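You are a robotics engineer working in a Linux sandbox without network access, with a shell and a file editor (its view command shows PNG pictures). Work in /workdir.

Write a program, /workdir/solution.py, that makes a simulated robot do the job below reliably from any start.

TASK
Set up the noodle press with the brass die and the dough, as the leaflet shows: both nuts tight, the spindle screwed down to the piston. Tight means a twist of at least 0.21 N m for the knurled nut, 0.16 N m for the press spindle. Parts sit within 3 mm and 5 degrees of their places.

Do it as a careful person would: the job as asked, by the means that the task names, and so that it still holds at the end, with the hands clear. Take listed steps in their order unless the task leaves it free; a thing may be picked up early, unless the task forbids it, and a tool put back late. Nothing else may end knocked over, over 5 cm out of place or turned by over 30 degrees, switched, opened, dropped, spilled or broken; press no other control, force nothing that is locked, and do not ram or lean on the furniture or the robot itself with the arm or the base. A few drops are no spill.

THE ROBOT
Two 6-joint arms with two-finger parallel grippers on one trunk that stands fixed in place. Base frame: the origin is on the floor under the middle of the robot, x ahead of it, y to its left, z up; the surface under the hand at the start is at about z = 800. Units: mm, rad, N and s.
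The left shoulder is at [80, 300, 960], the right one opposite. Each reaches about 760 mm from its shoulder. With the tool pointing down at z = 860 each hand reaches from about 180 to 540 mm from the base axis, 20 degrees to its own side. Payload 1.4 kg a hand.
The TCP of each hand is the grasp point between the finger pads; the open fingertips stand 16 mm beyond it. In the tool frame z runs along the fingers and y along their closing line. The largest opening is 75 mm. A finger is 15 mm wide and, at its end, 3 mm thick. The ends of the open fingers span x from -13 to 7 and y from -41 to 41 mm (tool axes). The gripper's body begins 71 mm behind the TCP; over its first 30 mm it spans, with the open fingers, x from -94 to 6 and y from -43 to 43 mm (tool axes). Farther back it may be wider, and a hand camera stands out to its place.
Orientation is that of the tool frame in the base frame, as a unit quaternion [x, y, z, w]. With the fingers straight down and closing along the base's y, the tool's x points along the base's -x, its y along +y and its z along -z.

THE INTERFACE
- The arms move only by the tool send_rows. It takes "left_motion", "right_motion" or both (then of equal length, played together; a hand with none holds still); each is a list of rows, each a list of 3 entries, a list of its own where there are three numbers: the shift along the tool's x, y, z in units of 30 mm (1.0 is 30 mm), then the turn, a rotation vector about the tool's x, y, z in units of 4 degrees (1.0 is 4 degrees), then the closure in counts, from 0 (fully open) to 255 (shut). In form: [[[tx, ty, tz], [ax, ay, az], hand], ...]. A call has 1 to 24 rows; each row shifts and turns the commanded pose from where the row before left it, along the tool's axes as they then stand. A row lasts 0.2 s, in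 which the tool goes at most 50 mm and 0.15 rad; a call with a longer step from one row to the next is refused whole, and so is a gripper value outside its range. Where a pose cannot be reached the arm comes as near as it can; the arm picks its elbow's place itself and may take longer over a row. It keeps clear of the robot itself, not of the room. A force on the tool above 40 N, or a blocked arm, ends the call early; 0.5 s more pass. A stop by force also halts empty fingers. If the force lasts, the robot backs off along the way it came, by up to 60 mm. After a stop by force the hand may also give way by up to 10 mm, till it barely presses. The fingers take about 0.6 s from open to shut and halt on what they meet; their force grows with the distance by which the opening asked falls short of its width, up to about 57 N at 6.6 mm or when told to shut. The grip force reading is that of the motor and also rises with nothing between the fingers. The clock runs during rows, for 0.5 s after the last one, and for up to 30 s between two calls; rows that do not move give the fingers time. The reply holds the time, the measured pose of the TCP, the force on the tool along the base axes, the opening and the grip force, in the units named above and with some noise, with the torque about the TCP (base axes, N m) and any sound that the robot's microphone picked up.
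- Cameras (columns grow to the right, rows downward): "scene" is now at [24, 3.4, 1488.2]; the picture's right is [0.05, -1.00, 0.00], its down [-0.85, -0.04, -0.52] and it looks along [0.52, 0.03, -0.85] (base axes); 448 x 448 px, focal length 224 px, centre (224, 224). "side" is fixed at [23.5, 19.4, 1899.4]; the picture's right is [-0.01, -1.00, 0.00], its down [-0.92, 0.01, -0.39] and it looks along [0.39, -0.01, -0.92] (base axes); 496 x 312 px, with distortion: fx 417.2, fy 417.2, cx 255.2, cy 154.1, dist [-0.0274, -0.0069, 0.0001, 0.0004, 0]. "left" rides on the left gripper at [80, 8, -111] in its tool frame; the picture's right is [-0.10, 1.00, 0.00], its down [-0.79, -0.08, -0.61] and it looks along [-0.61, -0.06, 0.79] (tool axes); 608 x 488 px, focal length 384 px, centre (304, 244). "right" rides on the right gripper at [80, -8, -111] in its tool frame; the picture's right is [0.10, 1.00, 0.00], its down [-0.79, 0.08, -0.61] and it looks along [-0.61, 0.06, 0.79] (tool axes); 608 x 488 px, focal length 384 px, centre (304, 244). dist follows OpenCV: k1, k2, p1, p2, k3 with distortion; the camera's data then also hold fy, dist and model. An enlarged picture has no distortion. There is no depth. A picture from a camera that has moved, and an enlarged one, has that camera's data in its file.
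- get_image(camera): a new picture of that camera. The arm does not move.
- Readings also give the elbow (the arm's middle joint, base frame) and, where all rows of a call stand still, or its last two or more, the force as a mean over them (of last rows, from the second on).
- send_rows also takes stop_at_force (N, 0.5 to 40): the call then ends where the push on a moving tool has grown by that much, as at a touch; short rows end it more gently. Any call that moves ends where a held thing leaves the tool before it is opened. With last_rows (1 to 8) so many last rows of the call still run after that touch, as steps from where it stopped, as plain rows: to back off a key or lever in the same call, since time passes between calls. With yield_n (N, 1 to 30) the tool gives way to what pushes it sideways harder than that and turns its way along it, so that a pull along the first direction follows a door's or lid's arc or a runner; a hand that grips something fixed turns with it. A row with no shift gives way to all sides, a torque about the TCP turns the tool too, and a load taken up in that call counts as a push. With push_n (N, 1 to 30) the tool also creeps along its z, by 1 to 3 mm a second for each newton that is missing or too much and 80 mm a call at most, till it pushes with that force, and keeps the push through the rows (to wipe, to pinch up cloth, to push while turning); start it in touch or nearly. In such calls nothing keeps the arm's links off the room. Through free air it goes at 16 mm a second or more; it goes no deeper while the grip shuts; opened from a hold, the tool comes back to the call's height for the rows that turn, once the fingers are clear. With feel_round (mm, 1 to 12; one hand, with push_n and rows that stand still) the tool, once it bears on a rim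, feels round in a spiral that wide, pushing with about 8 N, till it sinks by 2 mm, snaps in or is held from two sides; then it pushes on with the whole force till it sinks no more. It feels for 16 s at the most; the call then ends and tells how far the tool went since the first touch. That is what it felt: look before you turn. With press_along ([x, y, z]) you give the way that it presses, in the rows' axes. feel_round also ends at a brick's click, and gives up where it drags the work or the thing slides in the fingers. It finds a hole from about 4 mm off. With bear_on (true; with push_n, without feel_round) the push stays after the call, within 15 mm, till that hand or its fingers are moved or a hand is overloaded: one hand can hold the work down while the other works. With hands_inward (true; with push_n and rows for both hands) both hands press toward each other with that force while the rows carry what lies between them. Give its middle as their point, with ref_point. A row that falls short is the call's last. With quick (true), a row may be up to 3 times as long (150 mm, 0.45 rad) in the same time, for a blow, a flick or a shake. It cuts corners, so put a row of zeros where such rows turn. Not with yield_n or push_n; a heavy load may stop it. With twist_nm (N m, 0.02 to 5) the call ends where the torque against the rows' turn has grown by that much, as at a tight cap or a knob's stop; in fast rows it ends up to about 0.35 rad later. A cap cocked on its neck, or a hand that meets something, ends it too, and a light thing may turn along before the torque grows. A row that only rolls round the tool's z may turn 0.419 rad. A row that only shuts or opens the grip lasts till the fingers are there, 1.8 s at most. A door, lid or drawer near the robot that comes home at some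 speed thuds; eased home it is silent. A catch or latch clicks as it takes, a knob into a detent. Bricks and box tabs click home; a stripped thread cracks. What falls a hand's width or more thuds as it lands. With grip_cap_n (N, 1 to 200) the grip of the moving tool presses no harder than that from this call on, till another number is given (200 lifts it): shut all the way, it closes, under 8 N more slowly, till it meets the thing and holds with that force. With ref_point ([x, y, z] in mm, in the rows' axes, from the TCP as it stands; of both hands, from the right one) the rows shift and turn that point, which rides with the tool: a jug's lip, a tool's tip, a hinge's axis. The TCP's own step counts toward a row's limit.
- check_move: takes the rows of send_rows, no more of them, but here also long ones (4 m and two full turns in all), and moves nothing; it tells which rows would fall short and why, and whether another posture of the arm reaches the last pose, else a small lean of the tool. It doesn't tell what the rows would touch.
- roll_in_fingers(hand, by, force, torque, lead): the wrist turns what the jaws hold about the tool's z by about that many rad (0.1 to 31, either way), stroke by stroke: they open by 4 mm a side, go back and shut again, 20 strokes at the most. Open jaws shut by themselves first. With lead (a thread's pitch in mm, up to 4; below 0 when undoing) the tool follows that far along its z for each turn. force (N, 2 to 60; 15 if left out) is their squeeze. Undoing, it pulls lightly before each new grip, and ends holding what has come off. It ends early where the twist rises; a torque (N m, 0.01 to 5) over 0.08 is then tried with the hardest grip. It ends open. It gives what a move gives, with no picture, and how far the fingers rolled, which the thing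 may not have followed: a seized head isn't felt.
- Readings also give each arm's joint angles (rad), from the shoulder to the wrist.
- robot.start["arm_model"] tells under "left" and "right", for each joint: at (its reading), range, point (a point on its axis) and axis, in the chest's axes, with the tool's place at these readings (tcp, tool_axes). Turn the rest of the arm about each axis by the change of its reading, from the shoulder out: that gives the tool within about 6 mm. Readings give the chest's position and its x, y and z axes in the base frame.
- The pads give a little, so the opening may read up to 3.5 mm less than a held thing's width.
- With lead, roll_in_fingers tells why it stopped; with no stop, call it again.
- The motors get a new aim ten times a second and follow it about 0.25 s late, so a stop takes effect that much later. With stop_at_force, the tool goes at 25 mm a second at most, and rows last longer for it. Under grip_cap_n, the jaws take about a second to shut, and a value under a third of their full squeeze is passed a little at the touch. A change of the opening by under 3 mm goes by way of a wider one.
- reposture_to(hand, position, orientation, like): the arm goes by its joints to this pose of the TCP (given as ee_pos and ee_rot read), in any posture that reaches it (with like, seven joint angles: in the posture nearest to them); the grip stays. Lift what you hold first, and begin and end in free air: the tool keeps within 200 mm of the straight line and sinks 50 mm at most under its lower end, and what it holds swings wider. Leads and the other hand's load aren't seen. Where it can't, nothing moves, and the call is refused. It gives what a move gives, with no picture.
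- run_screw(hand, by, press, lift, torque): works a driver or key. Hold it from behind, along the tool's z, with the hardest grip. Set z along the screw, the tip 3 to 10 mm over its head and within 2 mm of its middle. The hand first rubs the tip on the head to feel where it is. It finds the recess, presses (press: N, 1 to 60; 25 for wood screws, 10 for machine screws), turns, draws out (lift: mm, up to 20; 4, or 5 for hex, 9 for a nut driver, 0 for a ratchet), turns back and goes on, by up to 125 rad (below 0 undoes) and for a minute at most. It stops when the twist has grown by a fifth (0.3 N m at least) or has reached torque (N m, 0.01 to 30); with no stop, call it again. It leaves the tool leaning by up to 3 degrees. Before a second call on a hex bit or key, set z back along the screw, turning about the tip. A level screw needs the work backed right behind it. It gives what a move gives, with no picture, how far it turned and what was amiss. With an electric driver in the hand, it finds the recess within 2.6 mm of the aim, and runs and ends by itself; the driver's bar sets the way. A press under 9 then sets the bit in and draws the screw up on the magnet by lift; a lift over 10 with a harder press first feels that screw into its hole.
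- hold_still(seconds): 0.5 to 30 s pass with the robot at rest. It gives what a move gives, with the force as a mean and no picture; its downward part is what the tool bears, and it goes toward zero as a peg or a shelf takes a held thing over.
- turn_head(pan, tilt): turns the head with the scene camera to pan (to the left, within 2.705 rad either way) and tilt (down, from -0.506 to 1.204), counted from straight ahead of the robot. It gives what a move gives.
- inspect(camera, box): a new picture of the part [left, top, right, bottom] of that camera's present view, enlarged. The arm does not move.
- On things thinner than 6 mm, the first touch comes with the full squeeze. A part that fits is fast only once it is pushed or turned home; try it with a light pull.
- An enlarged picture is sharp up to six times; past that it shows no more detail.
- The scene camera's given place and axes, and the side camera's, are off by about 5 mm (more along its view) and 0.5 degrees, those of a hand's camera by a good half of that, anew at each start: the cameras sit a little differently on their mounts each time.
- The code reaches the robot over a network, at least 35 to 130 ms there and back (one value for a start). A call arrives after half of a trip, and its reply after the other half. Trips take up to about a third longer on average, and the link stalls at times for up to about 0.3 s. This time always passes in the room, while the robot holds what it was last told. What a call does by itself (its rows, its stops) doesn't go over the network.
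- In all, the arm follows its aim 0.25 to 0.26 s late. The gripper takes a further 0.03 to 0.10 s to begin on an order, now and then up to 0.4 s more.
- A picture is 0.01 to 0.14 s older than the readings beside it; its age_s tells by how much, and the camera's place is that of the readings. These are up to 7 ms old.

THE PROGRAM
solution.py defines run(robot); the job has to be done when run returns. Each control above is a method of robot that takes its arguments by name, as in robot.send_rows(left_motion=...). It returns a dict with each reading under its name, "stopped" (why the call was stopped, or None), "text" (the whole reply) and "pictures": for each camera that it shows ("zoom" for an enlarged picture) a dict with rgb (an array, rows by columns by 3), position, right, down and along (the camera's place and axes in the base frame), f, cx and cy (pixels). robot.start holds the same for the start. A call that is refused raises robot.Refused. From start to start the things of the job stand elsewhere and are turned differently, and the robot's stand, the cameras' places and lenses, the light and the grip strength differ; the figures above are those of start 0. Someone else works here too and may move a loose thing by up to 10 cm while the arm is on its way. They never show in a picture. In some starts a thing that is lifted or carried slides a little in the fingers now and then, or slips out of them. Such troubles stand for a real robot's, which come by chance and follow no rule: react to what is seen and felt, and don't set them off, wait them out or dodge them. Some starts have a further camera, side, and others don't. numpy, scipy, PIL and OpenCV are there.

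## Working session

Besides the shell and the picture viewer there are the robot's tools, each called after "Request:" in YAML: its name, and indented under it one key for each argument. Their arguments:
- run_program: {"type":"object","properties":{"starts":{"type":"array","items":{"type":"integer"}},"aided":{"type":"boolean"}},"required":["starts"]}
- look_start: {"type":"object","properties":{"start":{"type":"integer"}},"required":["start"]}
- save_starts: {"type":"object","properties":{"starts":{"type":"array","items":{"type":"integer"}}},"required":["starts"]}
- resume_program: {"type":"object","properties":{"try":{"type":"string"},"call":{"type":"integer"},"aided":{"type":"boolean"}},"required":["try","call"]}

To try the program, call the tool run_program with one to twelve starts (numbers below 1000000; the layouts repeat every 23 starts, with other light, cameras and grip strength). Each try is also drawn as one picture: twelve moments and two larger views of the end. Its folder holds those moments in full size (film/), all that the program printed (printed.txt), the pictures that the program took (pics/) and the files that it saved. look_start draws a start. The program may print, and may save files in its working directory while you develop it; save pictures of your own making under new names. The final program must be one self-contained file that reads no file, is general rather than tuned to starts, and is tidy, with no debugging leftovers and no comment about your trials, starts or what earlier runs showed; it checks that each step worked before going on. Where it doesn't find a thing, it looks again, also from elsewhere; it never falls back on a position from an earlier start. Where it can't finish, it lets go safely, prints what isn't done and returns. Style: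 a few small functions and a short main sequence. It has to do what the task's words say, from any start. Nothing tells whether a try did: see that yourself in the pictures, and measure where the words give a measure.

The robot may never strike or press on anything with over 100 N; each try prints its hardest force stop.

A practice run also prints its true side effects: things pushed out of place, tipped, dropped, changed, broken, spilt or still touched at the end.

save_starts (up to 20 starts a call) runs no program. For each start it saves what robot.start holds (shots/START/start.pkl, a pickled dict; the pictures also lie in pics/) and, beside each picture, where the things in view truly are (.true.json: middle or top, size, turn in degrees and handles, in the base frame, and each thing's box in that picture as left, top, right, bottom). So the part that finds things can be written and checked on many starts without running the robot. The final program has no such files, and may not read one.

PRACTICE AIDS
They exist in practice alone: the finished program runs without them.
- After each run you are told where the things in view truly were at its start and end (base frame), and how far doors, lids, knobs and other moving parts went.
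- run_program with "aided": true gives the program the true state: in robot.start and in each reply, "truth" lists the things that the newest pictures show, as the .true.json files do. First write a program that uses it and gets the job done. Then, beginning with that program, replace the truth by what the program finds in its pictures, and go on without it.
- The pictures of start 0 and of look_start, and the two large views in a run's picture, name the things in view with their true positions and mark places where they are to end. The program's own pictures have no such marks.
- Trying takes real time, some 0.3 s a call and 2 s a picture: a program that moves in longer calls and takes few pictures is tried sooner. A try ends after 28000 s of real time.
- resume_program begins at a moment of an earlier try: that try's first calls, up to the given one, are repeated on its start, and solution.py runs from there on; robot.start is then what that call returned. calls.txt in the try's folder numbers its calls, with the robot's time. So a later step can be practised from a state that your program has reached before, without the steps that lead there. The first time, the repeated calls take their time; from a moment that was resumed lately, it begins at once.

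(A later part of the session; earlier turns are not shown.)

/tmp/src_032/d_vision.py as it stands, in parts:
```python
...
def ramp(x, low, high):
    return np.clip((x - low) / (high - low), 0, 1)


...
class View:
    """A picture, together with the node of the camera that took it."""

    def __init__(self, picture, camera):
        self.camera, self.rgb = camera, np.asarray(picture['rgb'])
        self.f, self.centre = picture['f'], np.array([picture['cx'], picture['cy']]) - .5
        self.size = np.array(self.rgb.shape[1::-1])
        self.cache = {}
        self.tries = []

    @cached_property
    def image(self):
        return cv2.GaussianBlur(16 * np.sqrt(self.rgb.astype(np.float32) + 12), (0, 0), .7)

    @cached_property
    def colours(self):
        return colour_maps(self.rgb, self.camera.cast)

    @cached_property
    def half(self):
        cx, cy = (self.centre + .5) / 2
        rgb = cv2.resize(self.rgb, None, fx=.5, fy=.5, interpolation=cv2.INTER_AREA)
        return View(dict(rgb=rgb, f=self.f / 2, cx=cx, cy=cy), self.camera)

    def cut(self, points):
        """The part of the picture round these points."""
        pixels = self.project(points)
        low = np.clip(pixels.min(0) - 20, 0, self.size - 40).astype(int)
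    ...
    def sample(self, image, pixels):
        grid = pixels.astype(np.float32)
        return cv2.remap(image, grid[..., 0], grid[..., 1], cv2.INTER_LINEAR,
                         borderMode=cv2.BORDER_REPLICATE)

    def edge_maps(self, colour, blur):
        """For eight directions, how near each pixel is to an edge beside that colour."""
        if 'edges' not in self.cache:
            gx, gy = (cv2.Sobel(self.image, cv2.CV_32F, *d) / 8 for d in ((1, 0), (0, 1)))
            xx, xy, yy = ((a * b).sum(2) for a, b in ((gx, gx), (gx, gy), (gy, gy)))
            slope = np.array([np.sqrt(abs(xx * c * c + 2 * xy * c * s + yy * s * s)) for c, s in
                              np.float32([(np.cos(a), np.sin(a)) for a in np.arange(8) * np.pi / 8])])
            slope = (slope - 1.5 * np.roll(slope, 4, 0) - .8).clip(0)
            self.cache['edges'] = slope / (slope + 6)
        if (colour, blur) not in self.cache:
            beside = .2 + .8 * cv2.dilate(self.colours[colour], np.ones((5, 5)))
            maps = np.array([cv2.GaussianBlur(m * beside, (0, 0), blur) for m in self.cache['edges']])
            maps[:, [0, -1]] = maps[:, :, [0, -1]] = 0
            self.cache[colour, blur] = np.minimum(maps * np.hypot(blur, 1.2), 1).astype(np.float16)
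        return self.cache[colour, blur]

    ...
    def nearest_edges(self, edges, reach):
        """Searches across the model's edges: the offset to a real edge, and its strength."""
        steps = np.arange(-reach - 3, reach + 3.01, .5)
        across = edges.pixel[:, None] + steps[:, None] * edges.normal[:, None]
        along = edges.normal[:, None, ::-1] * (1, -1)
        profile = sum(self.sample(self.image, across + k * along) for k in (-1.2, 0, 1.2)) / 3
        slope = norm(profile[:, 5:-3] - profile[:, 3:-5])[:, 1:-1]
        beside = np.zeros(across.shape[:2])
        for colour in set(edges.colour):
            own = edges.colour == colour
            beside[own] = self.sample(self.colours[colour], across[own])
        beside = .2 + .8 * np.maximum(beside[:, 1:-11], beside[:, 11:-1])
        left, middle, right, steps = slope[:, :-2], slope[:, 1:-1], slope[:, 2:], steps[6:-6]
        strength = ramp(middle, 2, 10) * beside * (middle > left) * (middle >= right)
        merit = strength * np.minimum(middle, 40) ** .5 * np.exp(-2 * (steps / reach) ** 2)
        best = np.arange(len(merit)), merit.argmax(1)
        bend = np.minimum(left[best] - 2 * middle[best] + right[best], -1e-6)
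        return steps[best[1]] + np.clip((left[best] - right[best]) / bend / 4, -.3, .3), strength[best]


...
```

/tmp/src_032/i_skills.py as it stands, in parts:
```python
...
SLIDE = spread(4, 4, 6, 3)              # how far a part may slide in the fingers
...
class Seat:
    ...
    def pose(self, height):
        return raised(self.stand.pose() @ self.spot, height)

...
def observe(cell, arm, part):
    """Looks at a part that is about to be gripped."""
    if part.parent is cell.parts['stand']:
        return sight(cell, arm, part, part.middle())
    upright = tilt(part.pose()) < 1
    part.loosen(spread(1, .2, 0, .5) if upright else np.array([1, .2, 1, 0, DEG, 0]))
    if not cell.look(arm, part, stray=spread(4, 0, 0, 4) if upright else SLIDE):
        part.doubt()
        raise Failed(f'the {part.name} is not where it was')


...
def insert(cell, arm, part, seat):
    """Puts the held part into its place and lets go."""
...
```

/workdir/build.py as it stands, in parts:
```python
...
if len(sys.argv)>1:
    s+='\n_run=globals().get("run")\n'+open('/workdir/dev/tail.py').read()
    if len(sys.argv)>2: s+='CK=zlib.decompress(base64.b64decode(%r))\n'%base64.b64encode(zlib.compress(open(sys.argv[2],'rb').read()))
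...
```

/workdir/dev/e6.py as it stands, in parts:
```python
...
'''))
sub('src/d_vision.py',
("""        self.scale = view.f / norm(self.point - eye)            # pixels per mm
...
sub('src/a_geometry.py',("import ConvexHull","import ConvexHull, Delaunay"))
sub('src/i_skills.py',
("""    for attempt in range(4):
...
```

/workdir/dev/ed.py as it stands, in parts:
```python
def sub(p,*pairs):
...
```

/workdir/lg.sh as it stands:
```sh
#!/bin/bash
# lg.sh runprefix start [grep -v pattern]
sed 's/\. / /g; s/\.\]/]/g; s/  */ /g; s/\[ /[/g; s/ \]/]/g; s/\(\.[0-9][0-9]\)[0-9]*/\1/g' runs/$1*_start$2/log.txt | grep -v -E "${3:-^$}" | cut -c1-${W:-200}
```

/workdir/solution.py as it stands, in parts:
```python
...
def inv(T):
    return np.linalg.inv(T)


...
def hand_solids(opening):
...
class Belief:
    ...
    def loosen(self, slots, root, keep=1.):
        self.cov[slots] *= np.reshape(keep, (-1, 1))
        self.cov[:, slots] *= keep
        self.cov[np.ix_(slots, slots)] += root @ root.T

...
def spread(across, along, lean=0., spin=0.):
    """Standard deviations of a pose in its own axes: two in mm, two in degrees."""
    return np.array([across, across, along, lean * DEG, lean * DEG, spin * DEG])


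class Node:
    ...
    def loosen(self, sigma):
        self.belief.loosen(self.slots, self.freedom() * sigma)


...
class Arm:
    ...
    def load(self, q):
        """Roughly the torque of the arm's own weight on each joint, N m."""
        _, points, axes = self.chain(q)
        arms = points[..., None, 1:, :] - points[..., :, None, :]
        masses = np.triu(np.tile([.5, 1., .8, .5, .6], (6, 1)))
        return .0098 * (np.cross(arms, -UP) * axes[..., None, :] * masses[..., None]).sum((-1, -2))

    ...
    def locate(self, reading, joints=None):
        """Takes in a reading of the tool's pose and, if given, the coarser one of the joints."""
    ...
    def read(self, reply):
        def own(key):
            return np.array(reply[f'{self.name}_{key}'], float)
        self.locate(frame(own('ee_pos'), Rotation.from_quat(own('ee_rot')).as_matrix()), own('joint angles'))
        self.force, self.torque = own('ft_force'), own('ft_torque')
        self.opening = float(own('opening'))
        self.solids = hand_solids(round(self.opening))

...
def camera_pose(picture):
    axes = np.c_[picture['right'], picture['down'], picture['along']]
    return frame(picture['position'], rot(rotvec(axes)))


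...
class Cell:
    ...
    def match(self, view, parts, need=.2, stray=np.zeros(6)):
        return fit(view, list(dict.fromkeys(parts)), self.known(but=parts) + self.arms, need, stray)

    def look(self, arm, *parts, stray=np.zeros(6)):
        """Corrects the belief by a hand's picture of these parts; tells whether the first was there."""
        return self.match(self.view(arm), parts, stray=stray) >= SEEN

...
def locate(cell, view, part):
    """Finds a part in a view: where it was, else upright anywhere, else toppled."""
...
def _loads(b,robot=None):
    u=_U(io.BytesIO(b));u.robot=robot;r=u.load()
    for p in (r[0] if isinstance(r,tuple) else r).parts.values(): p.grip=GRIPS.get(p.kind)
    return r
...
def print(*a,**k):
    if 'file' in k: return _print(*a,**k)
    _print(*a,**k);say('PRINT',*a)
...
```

View /workdir/v/a.png

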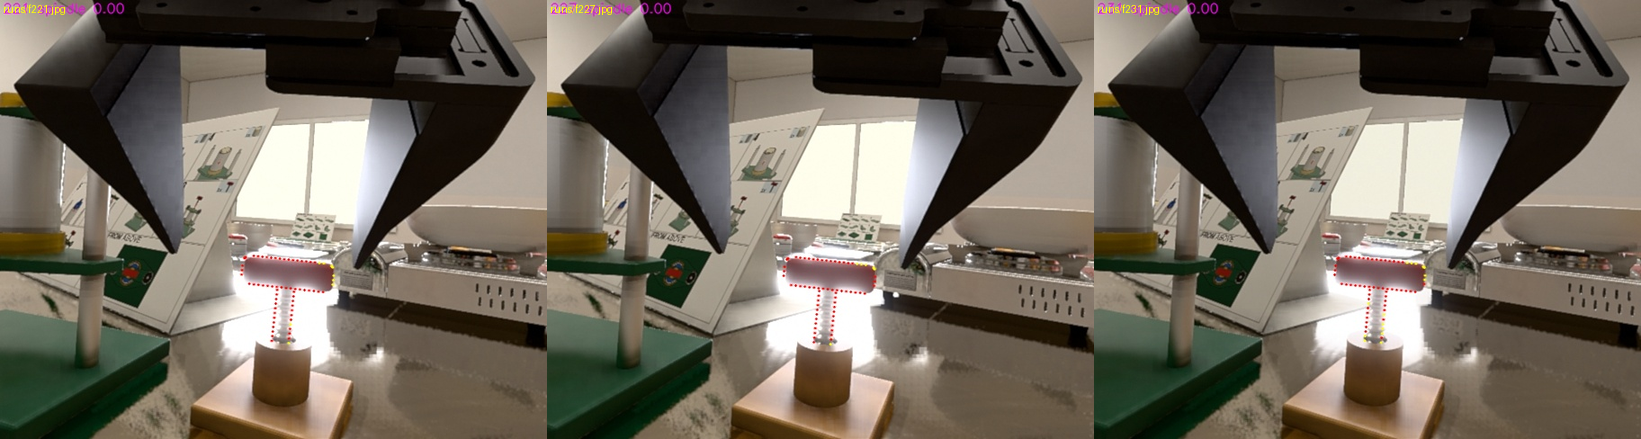

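```bash
cd /workdir; cat > /tmp/e1.py <<'EOF'
import sys; sys.path.insert(0,'/workdir/dev')
from ed import sub
sub('src/d_vision.py',
("""    @cached_property
    def half(self):""","""    @cached_property
    def glare(self):
        return ramp(cv2.GaussianBlur(np.float32(self.rgb.min(2) > 245), (0, 0), 6), .05, .3)

    def may_be(self, colour):
        \"\"\"Where the picture has this colour, or where glare may have washed it out.\"\"\"
        return np.maximum(self.colours[colour], .8 * self.glare)

    @cached_property
    def half(self):"""),
("cv2.dilate(self.colours[colour], np.ones((5, 5)))","cv2.dilate(self.may_be(colour), np.ones((5, 5)))"),
("self.sample(self.colours[colour], across[own])","self.sample(self.may_be(colour), across[own])"))
sub('src/i_skills.py',
("""    if not cell.look(arm, part, stray=spread(4, 0, 0, 4) if upright else SLIDE):""",
"""    if not cell.look(arm, part, stray=spread(4, 0, 0, 4) if upright else SLIDE):"""))
EOF
python3 /tmp/e1.py; python3 build.py dev/m8.py
cat > dev/q4.py <<'EOF'
import sys,os,glob,json,numpy as np
os.makedirs('/tmp/q',exist_ok=True);os.chdir('/tmp/q')
G={'__name__':'solution'};exec(compile(open('/workdir/solution.py').read(),'/workdir/solution.py','exec'),G);globals().update({k:v for k,v in G.items() if not k.startswith('__')})
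R='/workdir/runs/032_start102/'
cks=sorted(glob.glob(R+'ck_spindle_*.pkl'));print(cks)
for n in (809,827,845,863,881,899):
    cell=_loads(open(cks[0],'rb').read())[0];arm=cell.arms[1];p=cell.parts['spindle']
    j=json.load(open(R+f'pics/{n}_right.json'))
    if n==809: print(j)
    pic=dict(j,rgb=cv2.imread(R+f'pics/{n}_right.png')[...,::-1])
    for k,a in (('position','pos'),): pic.setdefault(k,j.get(a))
    arm.locate(camera_pose(pic)@inv(arm.mount));arm.solids=hand_solids(75)
    v=View(pic,arm.camera);p.loosen(spread(1,.2,0,.5))
    print(n,cell.match(v,[p],stray=spread(4,0,0,4)),v.result[:2],p.pose()[:3,3].round(1))
EOF
python3 dev/q4.py
```

```text
['/workdir/runs/032_start102/ck_spindle_741.pkl', '/workdir/runs/032_start102/ck_spindle_761.pkl', '/workdir/runs/032_start102/ck_spindle_779.pkl', '/workdir/runs/032_start102/ck_spindle_797.pkl', '/workdir/runs/032_start102/ck_spindle_815.pkl', '/workdir/runs/032_start102/ck_spindle_833.pkl', '/workdir/runs/032_start102/ck_spindle_851.pkl', '/workdir/runs/032_start102/ck_spindle_869.pkl']
{'position': [408.9, -270.6, 922.5], 'right': [-0.4399, 0.8937, -0.0886], 'down': [-0.0684, 0.065, 0.9956], 'along': [0.8954, 0.444, 0.0325], 'f': 383.7, 'cx': 304.0, 'cy': 244.0, 'age_s': 0.089}
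809 0.28456739286664806 (np.float64(0.28456739286664806), np.float64(0.28456739286664806)) [ 609.7 -198.1  811.6]
827 0.2798317294724402 (np.float64(0.2798317294724402), np.float64(0.2798317294724402)) [ 607.2 -197.7  811.7]
845 0.2818350666778575 (np.float64(0.2818350666778575), np.float64(0.2818350666778575)) [ 606.8 -197.4  811.7]
863 0.2508431638909809 (np.float64(0.2508431638909809), np.float64(0.2508431638909809)) [ 606.9 -197.3  811.7]
881 0.3063058115853474 (np.float64(0.3063058115853474), np.float64(0.3063058115853474)) [ 609.8 -197.3  811.6]
899 0.29662176355711367 (np.float64(0.29662176355711367), np.float64(0.29662176355711367)) [ 607.1 -197.4  811.7]
```

```bash
cd /workdir; for d in runs/03[0-2]* runs/02[4-9]*; do [ -f $d/log.txt ] && echo "$(basename $d): $(grep -E "STRAIN|DONE (nut|second|spindle)" $d/log.txt | sed -E 's/.*STRAIN ([-0-9.]+) after ([-0-9]+).*/\1@\2/; s/.*DONE.*/|/' | tr '\n' ' ')"; done; echo; for d in runs/032*; do [ -f $d/log.txt ] && echo "$(basename $d): $(awk '/CHECKPOINT spindle/{f=1} f' $d/log.txt | grep -E " swing " | sed -E 's/.*did ([-0-9]+) M ([-0-9.]+) *(STOP)?.*/\2\3/' | tr '\n' ' ')"; done
```

```text
030_start80: 
031_start72: 
032_start100: 0.55@-8 | 0.50@-18 | 0.39@-11 0.75@-0 | 
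032_start102: 0.66@-11 | 0.58@-6 | 
032_start104: 0.49@-10 | 0.57@-7 | 0.36@-11 
032_start106: 0.54@-12 | 0.50@-10 | 0.10@-11 0.87@-3 | 
032_start108: 0.63@-9 | 0.50@-15 | 0.50@-0 | 
032_start109: 0.56@-11 | 0.52@-10 | 0.83@-3 | 
032_start110: 0.50@-14 | 0.12@-39 0.48@-7 | 0.57@-0 | 
032_start93: 
032_start94: 
032_start96: 0.53@-10 | 0.11@-39 0.51@-9 | 0.52@-0 | 
032_start99: 0.50@-7 | 0.58@-4 | 0.90@-2 | 
024_start69: 0.49@-4 | 0.50@-15 | 0.51@0 | 
024_start72: 0.49@-12 | 0.49@-14 | 0.58@-2 | 
024_start73: 0.52@-18 | 0.11@-39 0.54@-8 | 0.63@-7 | 
024_start74: 0.55@-7 | 0.52@-14 | 0.91@-0 | 
024_start75: 0.53@-14 | 0.51@-11 | 0.79@-5 | 
024_start76: 0.51@-12 | 0.51@-4 | 0.13@-12 0.74@-2 0.50@-0 | 
024_start78: 0.49@-13 | 0.49@-16 | 0.71@-0 | 
024_start79: 0.56@-6 | 0.52@-13 | 0.70@0 | 
024_start80: 0.54@-10 | 0.50@-17 | 0.79@-10 | 
024_start82: 0.48@-8 | 0.49@-10 | 0.84@-6 | 
024_start88: 0.56@-9 | 0.58@-13 | 1.04@-7 | 
024_start89: 0.66@-12 | 0.50@-5 | 0.90@-0 | 
025_start79: 
026_start79: 
027_start72: 
027_start78: 
028_start72: 
028_start80: 
029_start80: 

032_start100: 0.09 0.09 0.09 0.08 0.08 0.11 0.08 0.08 0.08 0.05 0.07 0.05 0.08 0.07 0.08 0.06 0.16 -0.08STOP -0.01STOP 
032_start102: 
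032_start104: 0.10 0.13 0.06 0.06 0.10 0.08 0.07 0.07 0.07 0.04 0.06 0.03 0.07 0.07 0.07 0.07 0.16 -0.19STOP 0.39 
032_start106: 0.10 0.03STOP 0.06 0.08 0.10 0.06 0.07 0.08 0.08 0.11 0.10 0.09 0.03 0.10 0.11 0.08 0.03 0.03STOP 
032_start108: 0.09 0.10 0.08 0.08 0.11 0.11 0.06 0.06 0.13 0.06 0.06 0.10 0.07 0.08 0.08 0.09 0.07 -0.02STOP 
032_start109: 0.03 -0.06 0.10 0.09 0.13 0.07 0.12 0.10 0.07 0.11 0.09 0.13 0.09 0.06 0.10 0.07 0.11 0.09 0.11 0.14 0.07STOP 
032_start110: 0.12 0.06 0.07 0.05 0.10 0.09 0.10 0.06 0.10 0.09 0.07 0.05 0.09 0.10 0.09 0.10 0.15 0.26STOP 
032_start93: 
032_start94: 
032_start96: 0.07 0.09 0.06 0.08 0.08 0.11 0.09 0.09 0.09 0.06 0.07 0.12 0.12 0.09 0.06 0.11 0.10 0.07 0.11 0.13 0.09STOP 
032_start99: 0.07 -0.07 0.06 0.08 0.11 0.08 0.07 0.09 0.12 0.09 0.06 0.10 0.09 0.10 0.08 0.07 0.10 0.08 0.06 0.09STOP 
```

```bash
cd /workdir; W=170 ./lg.sh 032 93 | grep -v "fit\|lower\|line_up\| swing\|level" | cut -c1-170 | head -150
```

```text
 9 #6 CHECKPOINT die_6
 18 #20 SURVEY 62s stand 71 [444 108] leaflet 69 [667 205] block 65 [466 -129] spindle 79 [467 -129] yoke 70 [306 -68] die 55 [267 355] board 75 [411 310] piston 72 [499 
 18 #20 PLAN die 0.85 left 10 0.71 left 28 [500 240 800]
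 77 #27 grip 75 -> 75.4 0.0 F [-0.5 0.6 -1.4]
 93 #38 grip 64 -> 64.0 0.0 F [-0.5 -0.2 -0.1]
 94 #39 grip 0 -> 58.6 34.1 F [-0.2 -0.9 1]
 96 #40 STOP stopped in row 6 (left hand): the held thing left the tool; the comman
 97 #41 PRINT trouble: the die slipped out
 99 #42 grip 30.8 -> 30.9 0.2 F [-1.2 0.3 -0.7]
 101 #43 PRINT trouble: the left hand finds no free way
 101 #43 CHECKPOINT die_43
 101 #43 SURVEY 1s unknown ['die']
 101 #43 PRINT trouble: the left hand finds no free way
 104 #44 grip 60.9 -> 61.0 0.0 F [0.1 0.5 -0.9]
 106 #45 PRINT trouble: the left hand finds no free way
 106 #45 CHECKPOINT die_45
 106 #45 SURVEY 1s unknown ['die']
 106 #45 PRINT trouble: the left hand finds no free way
 109 #46 grip 75 -> 75.0 0.1 F [0.9 0.4 0.5]
 111 #47 PRINT trouble: the left hand finds no free way
 111 #47 CHECKPOINT die_47
 111 #47 SURVEY 1s unknown ['die']
 111 #47 PRINT trouble: the left hand finds no free way
 114 #48 grip 75 -> 75.0 0.1 F [0.4 -0.3 1]
 123 #51 CHECKPOINT die_51
 123 #60 SURVEY 6s die 54 [268 358] unknown []
 123 #60 PLAN die 0.40 left 10 0.71 left 28 [400 -20 800]
 137 #62 grip 75 -> 75.0 0.0 F [-0.3 1 -1.5]
 154 #71 grip 64 -> 63.6 0.0 F [-1.8 -0.1 0.4]
 155 #72 grip 0 -> 58.6 35.1 F [-1.4 -0.7 0.2]
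 177 #81 rise -16.3 did -8.6 [-2.2 1.3 2.5]
 179 #82 grip 75 -> 75.0 0.1 F [-0.1 0.6 0.1]
 181 #83 PLAN die 0.71 left 28 
 183 #84 grip 75 -> 75.0 0.0 F [-0.3 -0.5 -1.9]
 205 #98 grip 64 -> 63.7 0.0 F [-1.6 1.4 0.3]
 206 #99 grip 0 -> 59.0 33.7 F [-1.9 0.3 2.1]
 233 #114 HOVER [2 -1.2 95.7] tilt 1.5
 238 #115 rise -19.7 did -18.5 [-2.6 1 -0.4]
 242 #118 grip 72 -> 72.7 0.1 F [-1.8 1.6 -0.7]
 249 #124 PLACE die True [-0.3 0.1 78.3] tilt 0.2
 249 #124 DONE die [-0.3 0.1 78.3] tilt 0.2
 249 #124 CHECKPOINT barrel_124
 256 #135 SURVEY 4s unknown []
 256 #135 PLAN barrel 0.98 left 20 
 263 #137 grip 75 -> 72.7 0.1 F [0.6 -0.1 -0.4]
 276 #146 grip 56 -> 55.4 0.1 F [-1 0.9 -0.2]
 277 #147 grip 0 -> 50.5 40.6 F [-1.5 0.8 0.1]
 307 #167 HOVER [1.8 -0.4 111.8] tilt 1.7
 312 #168 rise -20.8 did -22.2 [-2.5 1.7 -1.5]
 315 #171 rise -2.4 did -0.7 [-1 0.1 -0.4]
 316 #172 grip 64 -> 64.5 0.1 F [-0.5 0.1 0.6]
 323 #178 PLACE barrel True [-0.8 0.9 88.4] tilt 0.1
 323 #178 DONE barrel [-0.8 0.9 88.4] tilt 0.1
 323 #178 CHECKPOINT dough_178
 323 #187 SURVEY 3s unknown []
 323 #187 PLAN dough 0.43 right 52 
 339 #192 grip 72 -> 72.0 0.0 F [-1.2 -0.8 -0.9]
 360 #203 grip 46 -> 47.9 0.1 F [-2.6 -1.9 1.1]
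 362 #204 grip 0 -> 41.5 13.4 F [-2.8 -2.9 1]
 388 #222 HOVER [-0 -0.5 185.6] tilt 1.4
 391 #223 rise -21.6 did -22.6 [0.1 -1.6 -1.1]
 395 #226 rise -20.7 did -20.7 [-1.8 -0.5 -0.7]
 396 #227 grip 54 -> 54.1 0.1 F [-1.4 -0.6 -0.8]
 397 #228 PLACE dough True [0 0 88] tilt 0.0
 397 #228 DONE dough [0 0 88] tilt 0.0
 397 #228 CHECKPOINT piston_228
 402 #240 SURVEY 3s unknown []
 402 #240 PLAN piston 0.98 left 20 
 409 #242 grip 46 -> 45.5 0.1 F [0 -0.3 0.6]
 429 #256 grip 20 -> 19.4 0.1 F [-1.9 1.2 -0.6]
 430 #257 grip 0 -> 14.6 30.3 F [-0.7 1.2 0.8]
 449 #271 HOVER [-0.4 -0.3 181.5] tilt 0.7
 455 #272 rise -17.5 did -19.1 [-1.5 1.3 0.1]
 460 #275 rise -9.0 did -9.5 [-2.5 1.4 0.2]
 461 #276 grip 28 -> 28.6 0.1 F [-2.2 1.4 -1.1]
 467 #282 PLACE piston True [-0.9 0.7 136.8] tilt 1.8
 467 #282 DONE piston [-0.9 0.7 136.8] tilt 1.8
 467 #282 CHECKPOINT yoke_282
 467 #291 SURVEY 3s unknown []
 467 #291 PLAN yoke 0.87 left 28 
 478 #293 grip 56 -> 55.9 0.1 F [0.5 0.6 0.4]
 497 #304 grip 30 -> 29.8 0.1 F [-1.2 1.2 1.6]
 498 #305 grip 0 -> 25.3 58.9 F [-0.5 -0.3 3.5]
 541 #331 HOVER [-2 0.4 203.8] tilt 1.9
 546 #332 rise -22.8 did -22.6 [-1.4 2 -3.1]
 551 #335 rise -7.2 did -6.1 [-1.7 1.2 -1.5]
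 552 #336 grip 38 -> 38.2 0.1 F [-1.4 1.3 -0.4]
 558 #343 PLACE yoke True [0.2 -0.1 174.3] tilt 0.1
 558 #343 DONE yoke [0.2 -0.1 174.3] tilt 0.1
 558 #343 CHECKPOINT nut_343
 558 #352 SURVEY 2s unknown []
 558 #352 PLAN nut 1.00 right 10 0.89 left 28 [340 -40 801]
 573 #354 grip 59.5 -> 58.8 0.0 F [0.2 0.3 1]
 586 #363 grip 33.5 -> 33.2 0.0 F [-1.3 0.6 0.9]
 587 #364 grip 0 -> 28.6 59.1 F [-1.2 0.1 0.6]
 600 #371 rise -14.1 did -10.5 [-2.5 -1.2 3.7]
 602 #372 grip 54.5 -> 54.9 0.0 F [0.9 -0.2 -0.2]
 604 #373 PLAN nut 0.95 left 20 
 612 #377 grip 59.5 -> 59.1 0.1 F [0.8 -0.5 -0.5]
 631 #390 grip 33.5 -> 33.3 0.1 F [-2 2.5 0.6]
 632 #391 grip 0 -> 27.4 59.0 F [-2.1 1.1 2]
 637 #394 STOP stopped in row 10 (left hand): the held thing left the tool; the comma
 637 #394 SOUND thud None
 638 #395 PRINT trouble: the nut slipped out
 639 #396 grip 30.3 -> 29.9 0.0 F [-0.8 1.7 -1]
 646 #399 CHECKPOINT nut_399
 646 #408 SURVEY 13s nut 36 [189 203] unknown []
 646 #408 PLAN nut 
 646 #408 PRINT trouble: no hand can take the nut
 646 #408 CHECKPOINT nut_408
 646 #417 SURVEY 12s nut 30 [524 189] unknown []
 646 #417 PLAN nut 0.94 left 20 
 683 #419 grip 59.5 -> 59.1 0.0 F [-0.1 0.2 -0.5]
 687 #422 PRINT trouble: the nut is not where it was
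 689 #423 grip 75 -> 74.8 0.0 F [0.4 0.4 0.4]
 695 #426 CHECKPOINT nut_426
 695 #435 SURVEY 12s nut 29 [536 279] unknown ['nut']
 695 #435 LOOK AROUND nut
 712 #439 PLAN nut 0.95 right 35 0.89 left 28 [340 -40 801]
 738 #443 grip 59.5 -> 59.9 0.0 F [-0.4 -1 0.4]
 750 #451 PRINT trouble: the nut is not where it was
 752 #452 grip 75 -> 74.7 0.0 F [-2.2 0.3 1]
 759 #455 CHECKPOINT nut_455
 759 #464 SURVEY 11s nut 29 [535 279] unknown ['nut']
 759 #464 LOOK AROUND nut
 776 #468 PLAN nut 0.94 right 41 0.89 left 28 [340 -40 801]
 798 #472 grip 59.5 -> 60.0 0.1 F [0.1 -0.3 -0.4]
 804 #475 PRINT trouble: the nut is not where it was
 806 #476 grip 75 -> 74.8 0.1 F [-0.8 -0.3 -0.5]
 814 #479 CHECKPOINT nut_479
 814 #488 SURVEY 10s nut 31 [679 -326] unknown []
 814 #488 PLAN nut 0.94 right 41 0.89 left 28 [340 -40 801]
 831 #490 grip 59.5 -> 59.8 0.0 F [0.2 1 0.2]
 840 #497 PRINT trouble: the nut is not where it was
 842 #498 grip 75 -> 74.6 0.0 F [-1.2 0.7 0.2]
 849 #501 CHECKPOINT nut_501
 849 #510 SURVEY 10s nut 29 [548 60] unknown ['nut']
 849 #510 LOOK AROUND nut
 866 #514 PLAN nut 0.86 left 35 
 877 #515 grip 59.5 -> 59.0 0.0 F [0.2 -0.4 0.2]
 884 #518 PRINT trouble: the nut is not where it was
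 886 #519 grip 75 -> 75.1 0.0 F [-0.3 0.7 0.5]
 894 #523 CHECKPOINT nut_523
 894 #532 SURVEY 10s nut 29 [535 279] unknown ['nut']
 894 #532 LOOK AROUND nut
 922 #539 PLAN nut 1.00 right 10 0.76 left 46 [280 -100 801]
 940 #543 grip 59.5 -> 59.9 0.1 F [0.9 0.2 -0.4]
 945 #546 PRINT trouble: the nut is not where it was
 948 #547 grip 75 -> 74.8 0.0 F [0.1 -0.5 0.9]
 956 #550 PRINT not done: nut, second nut, spindle
```

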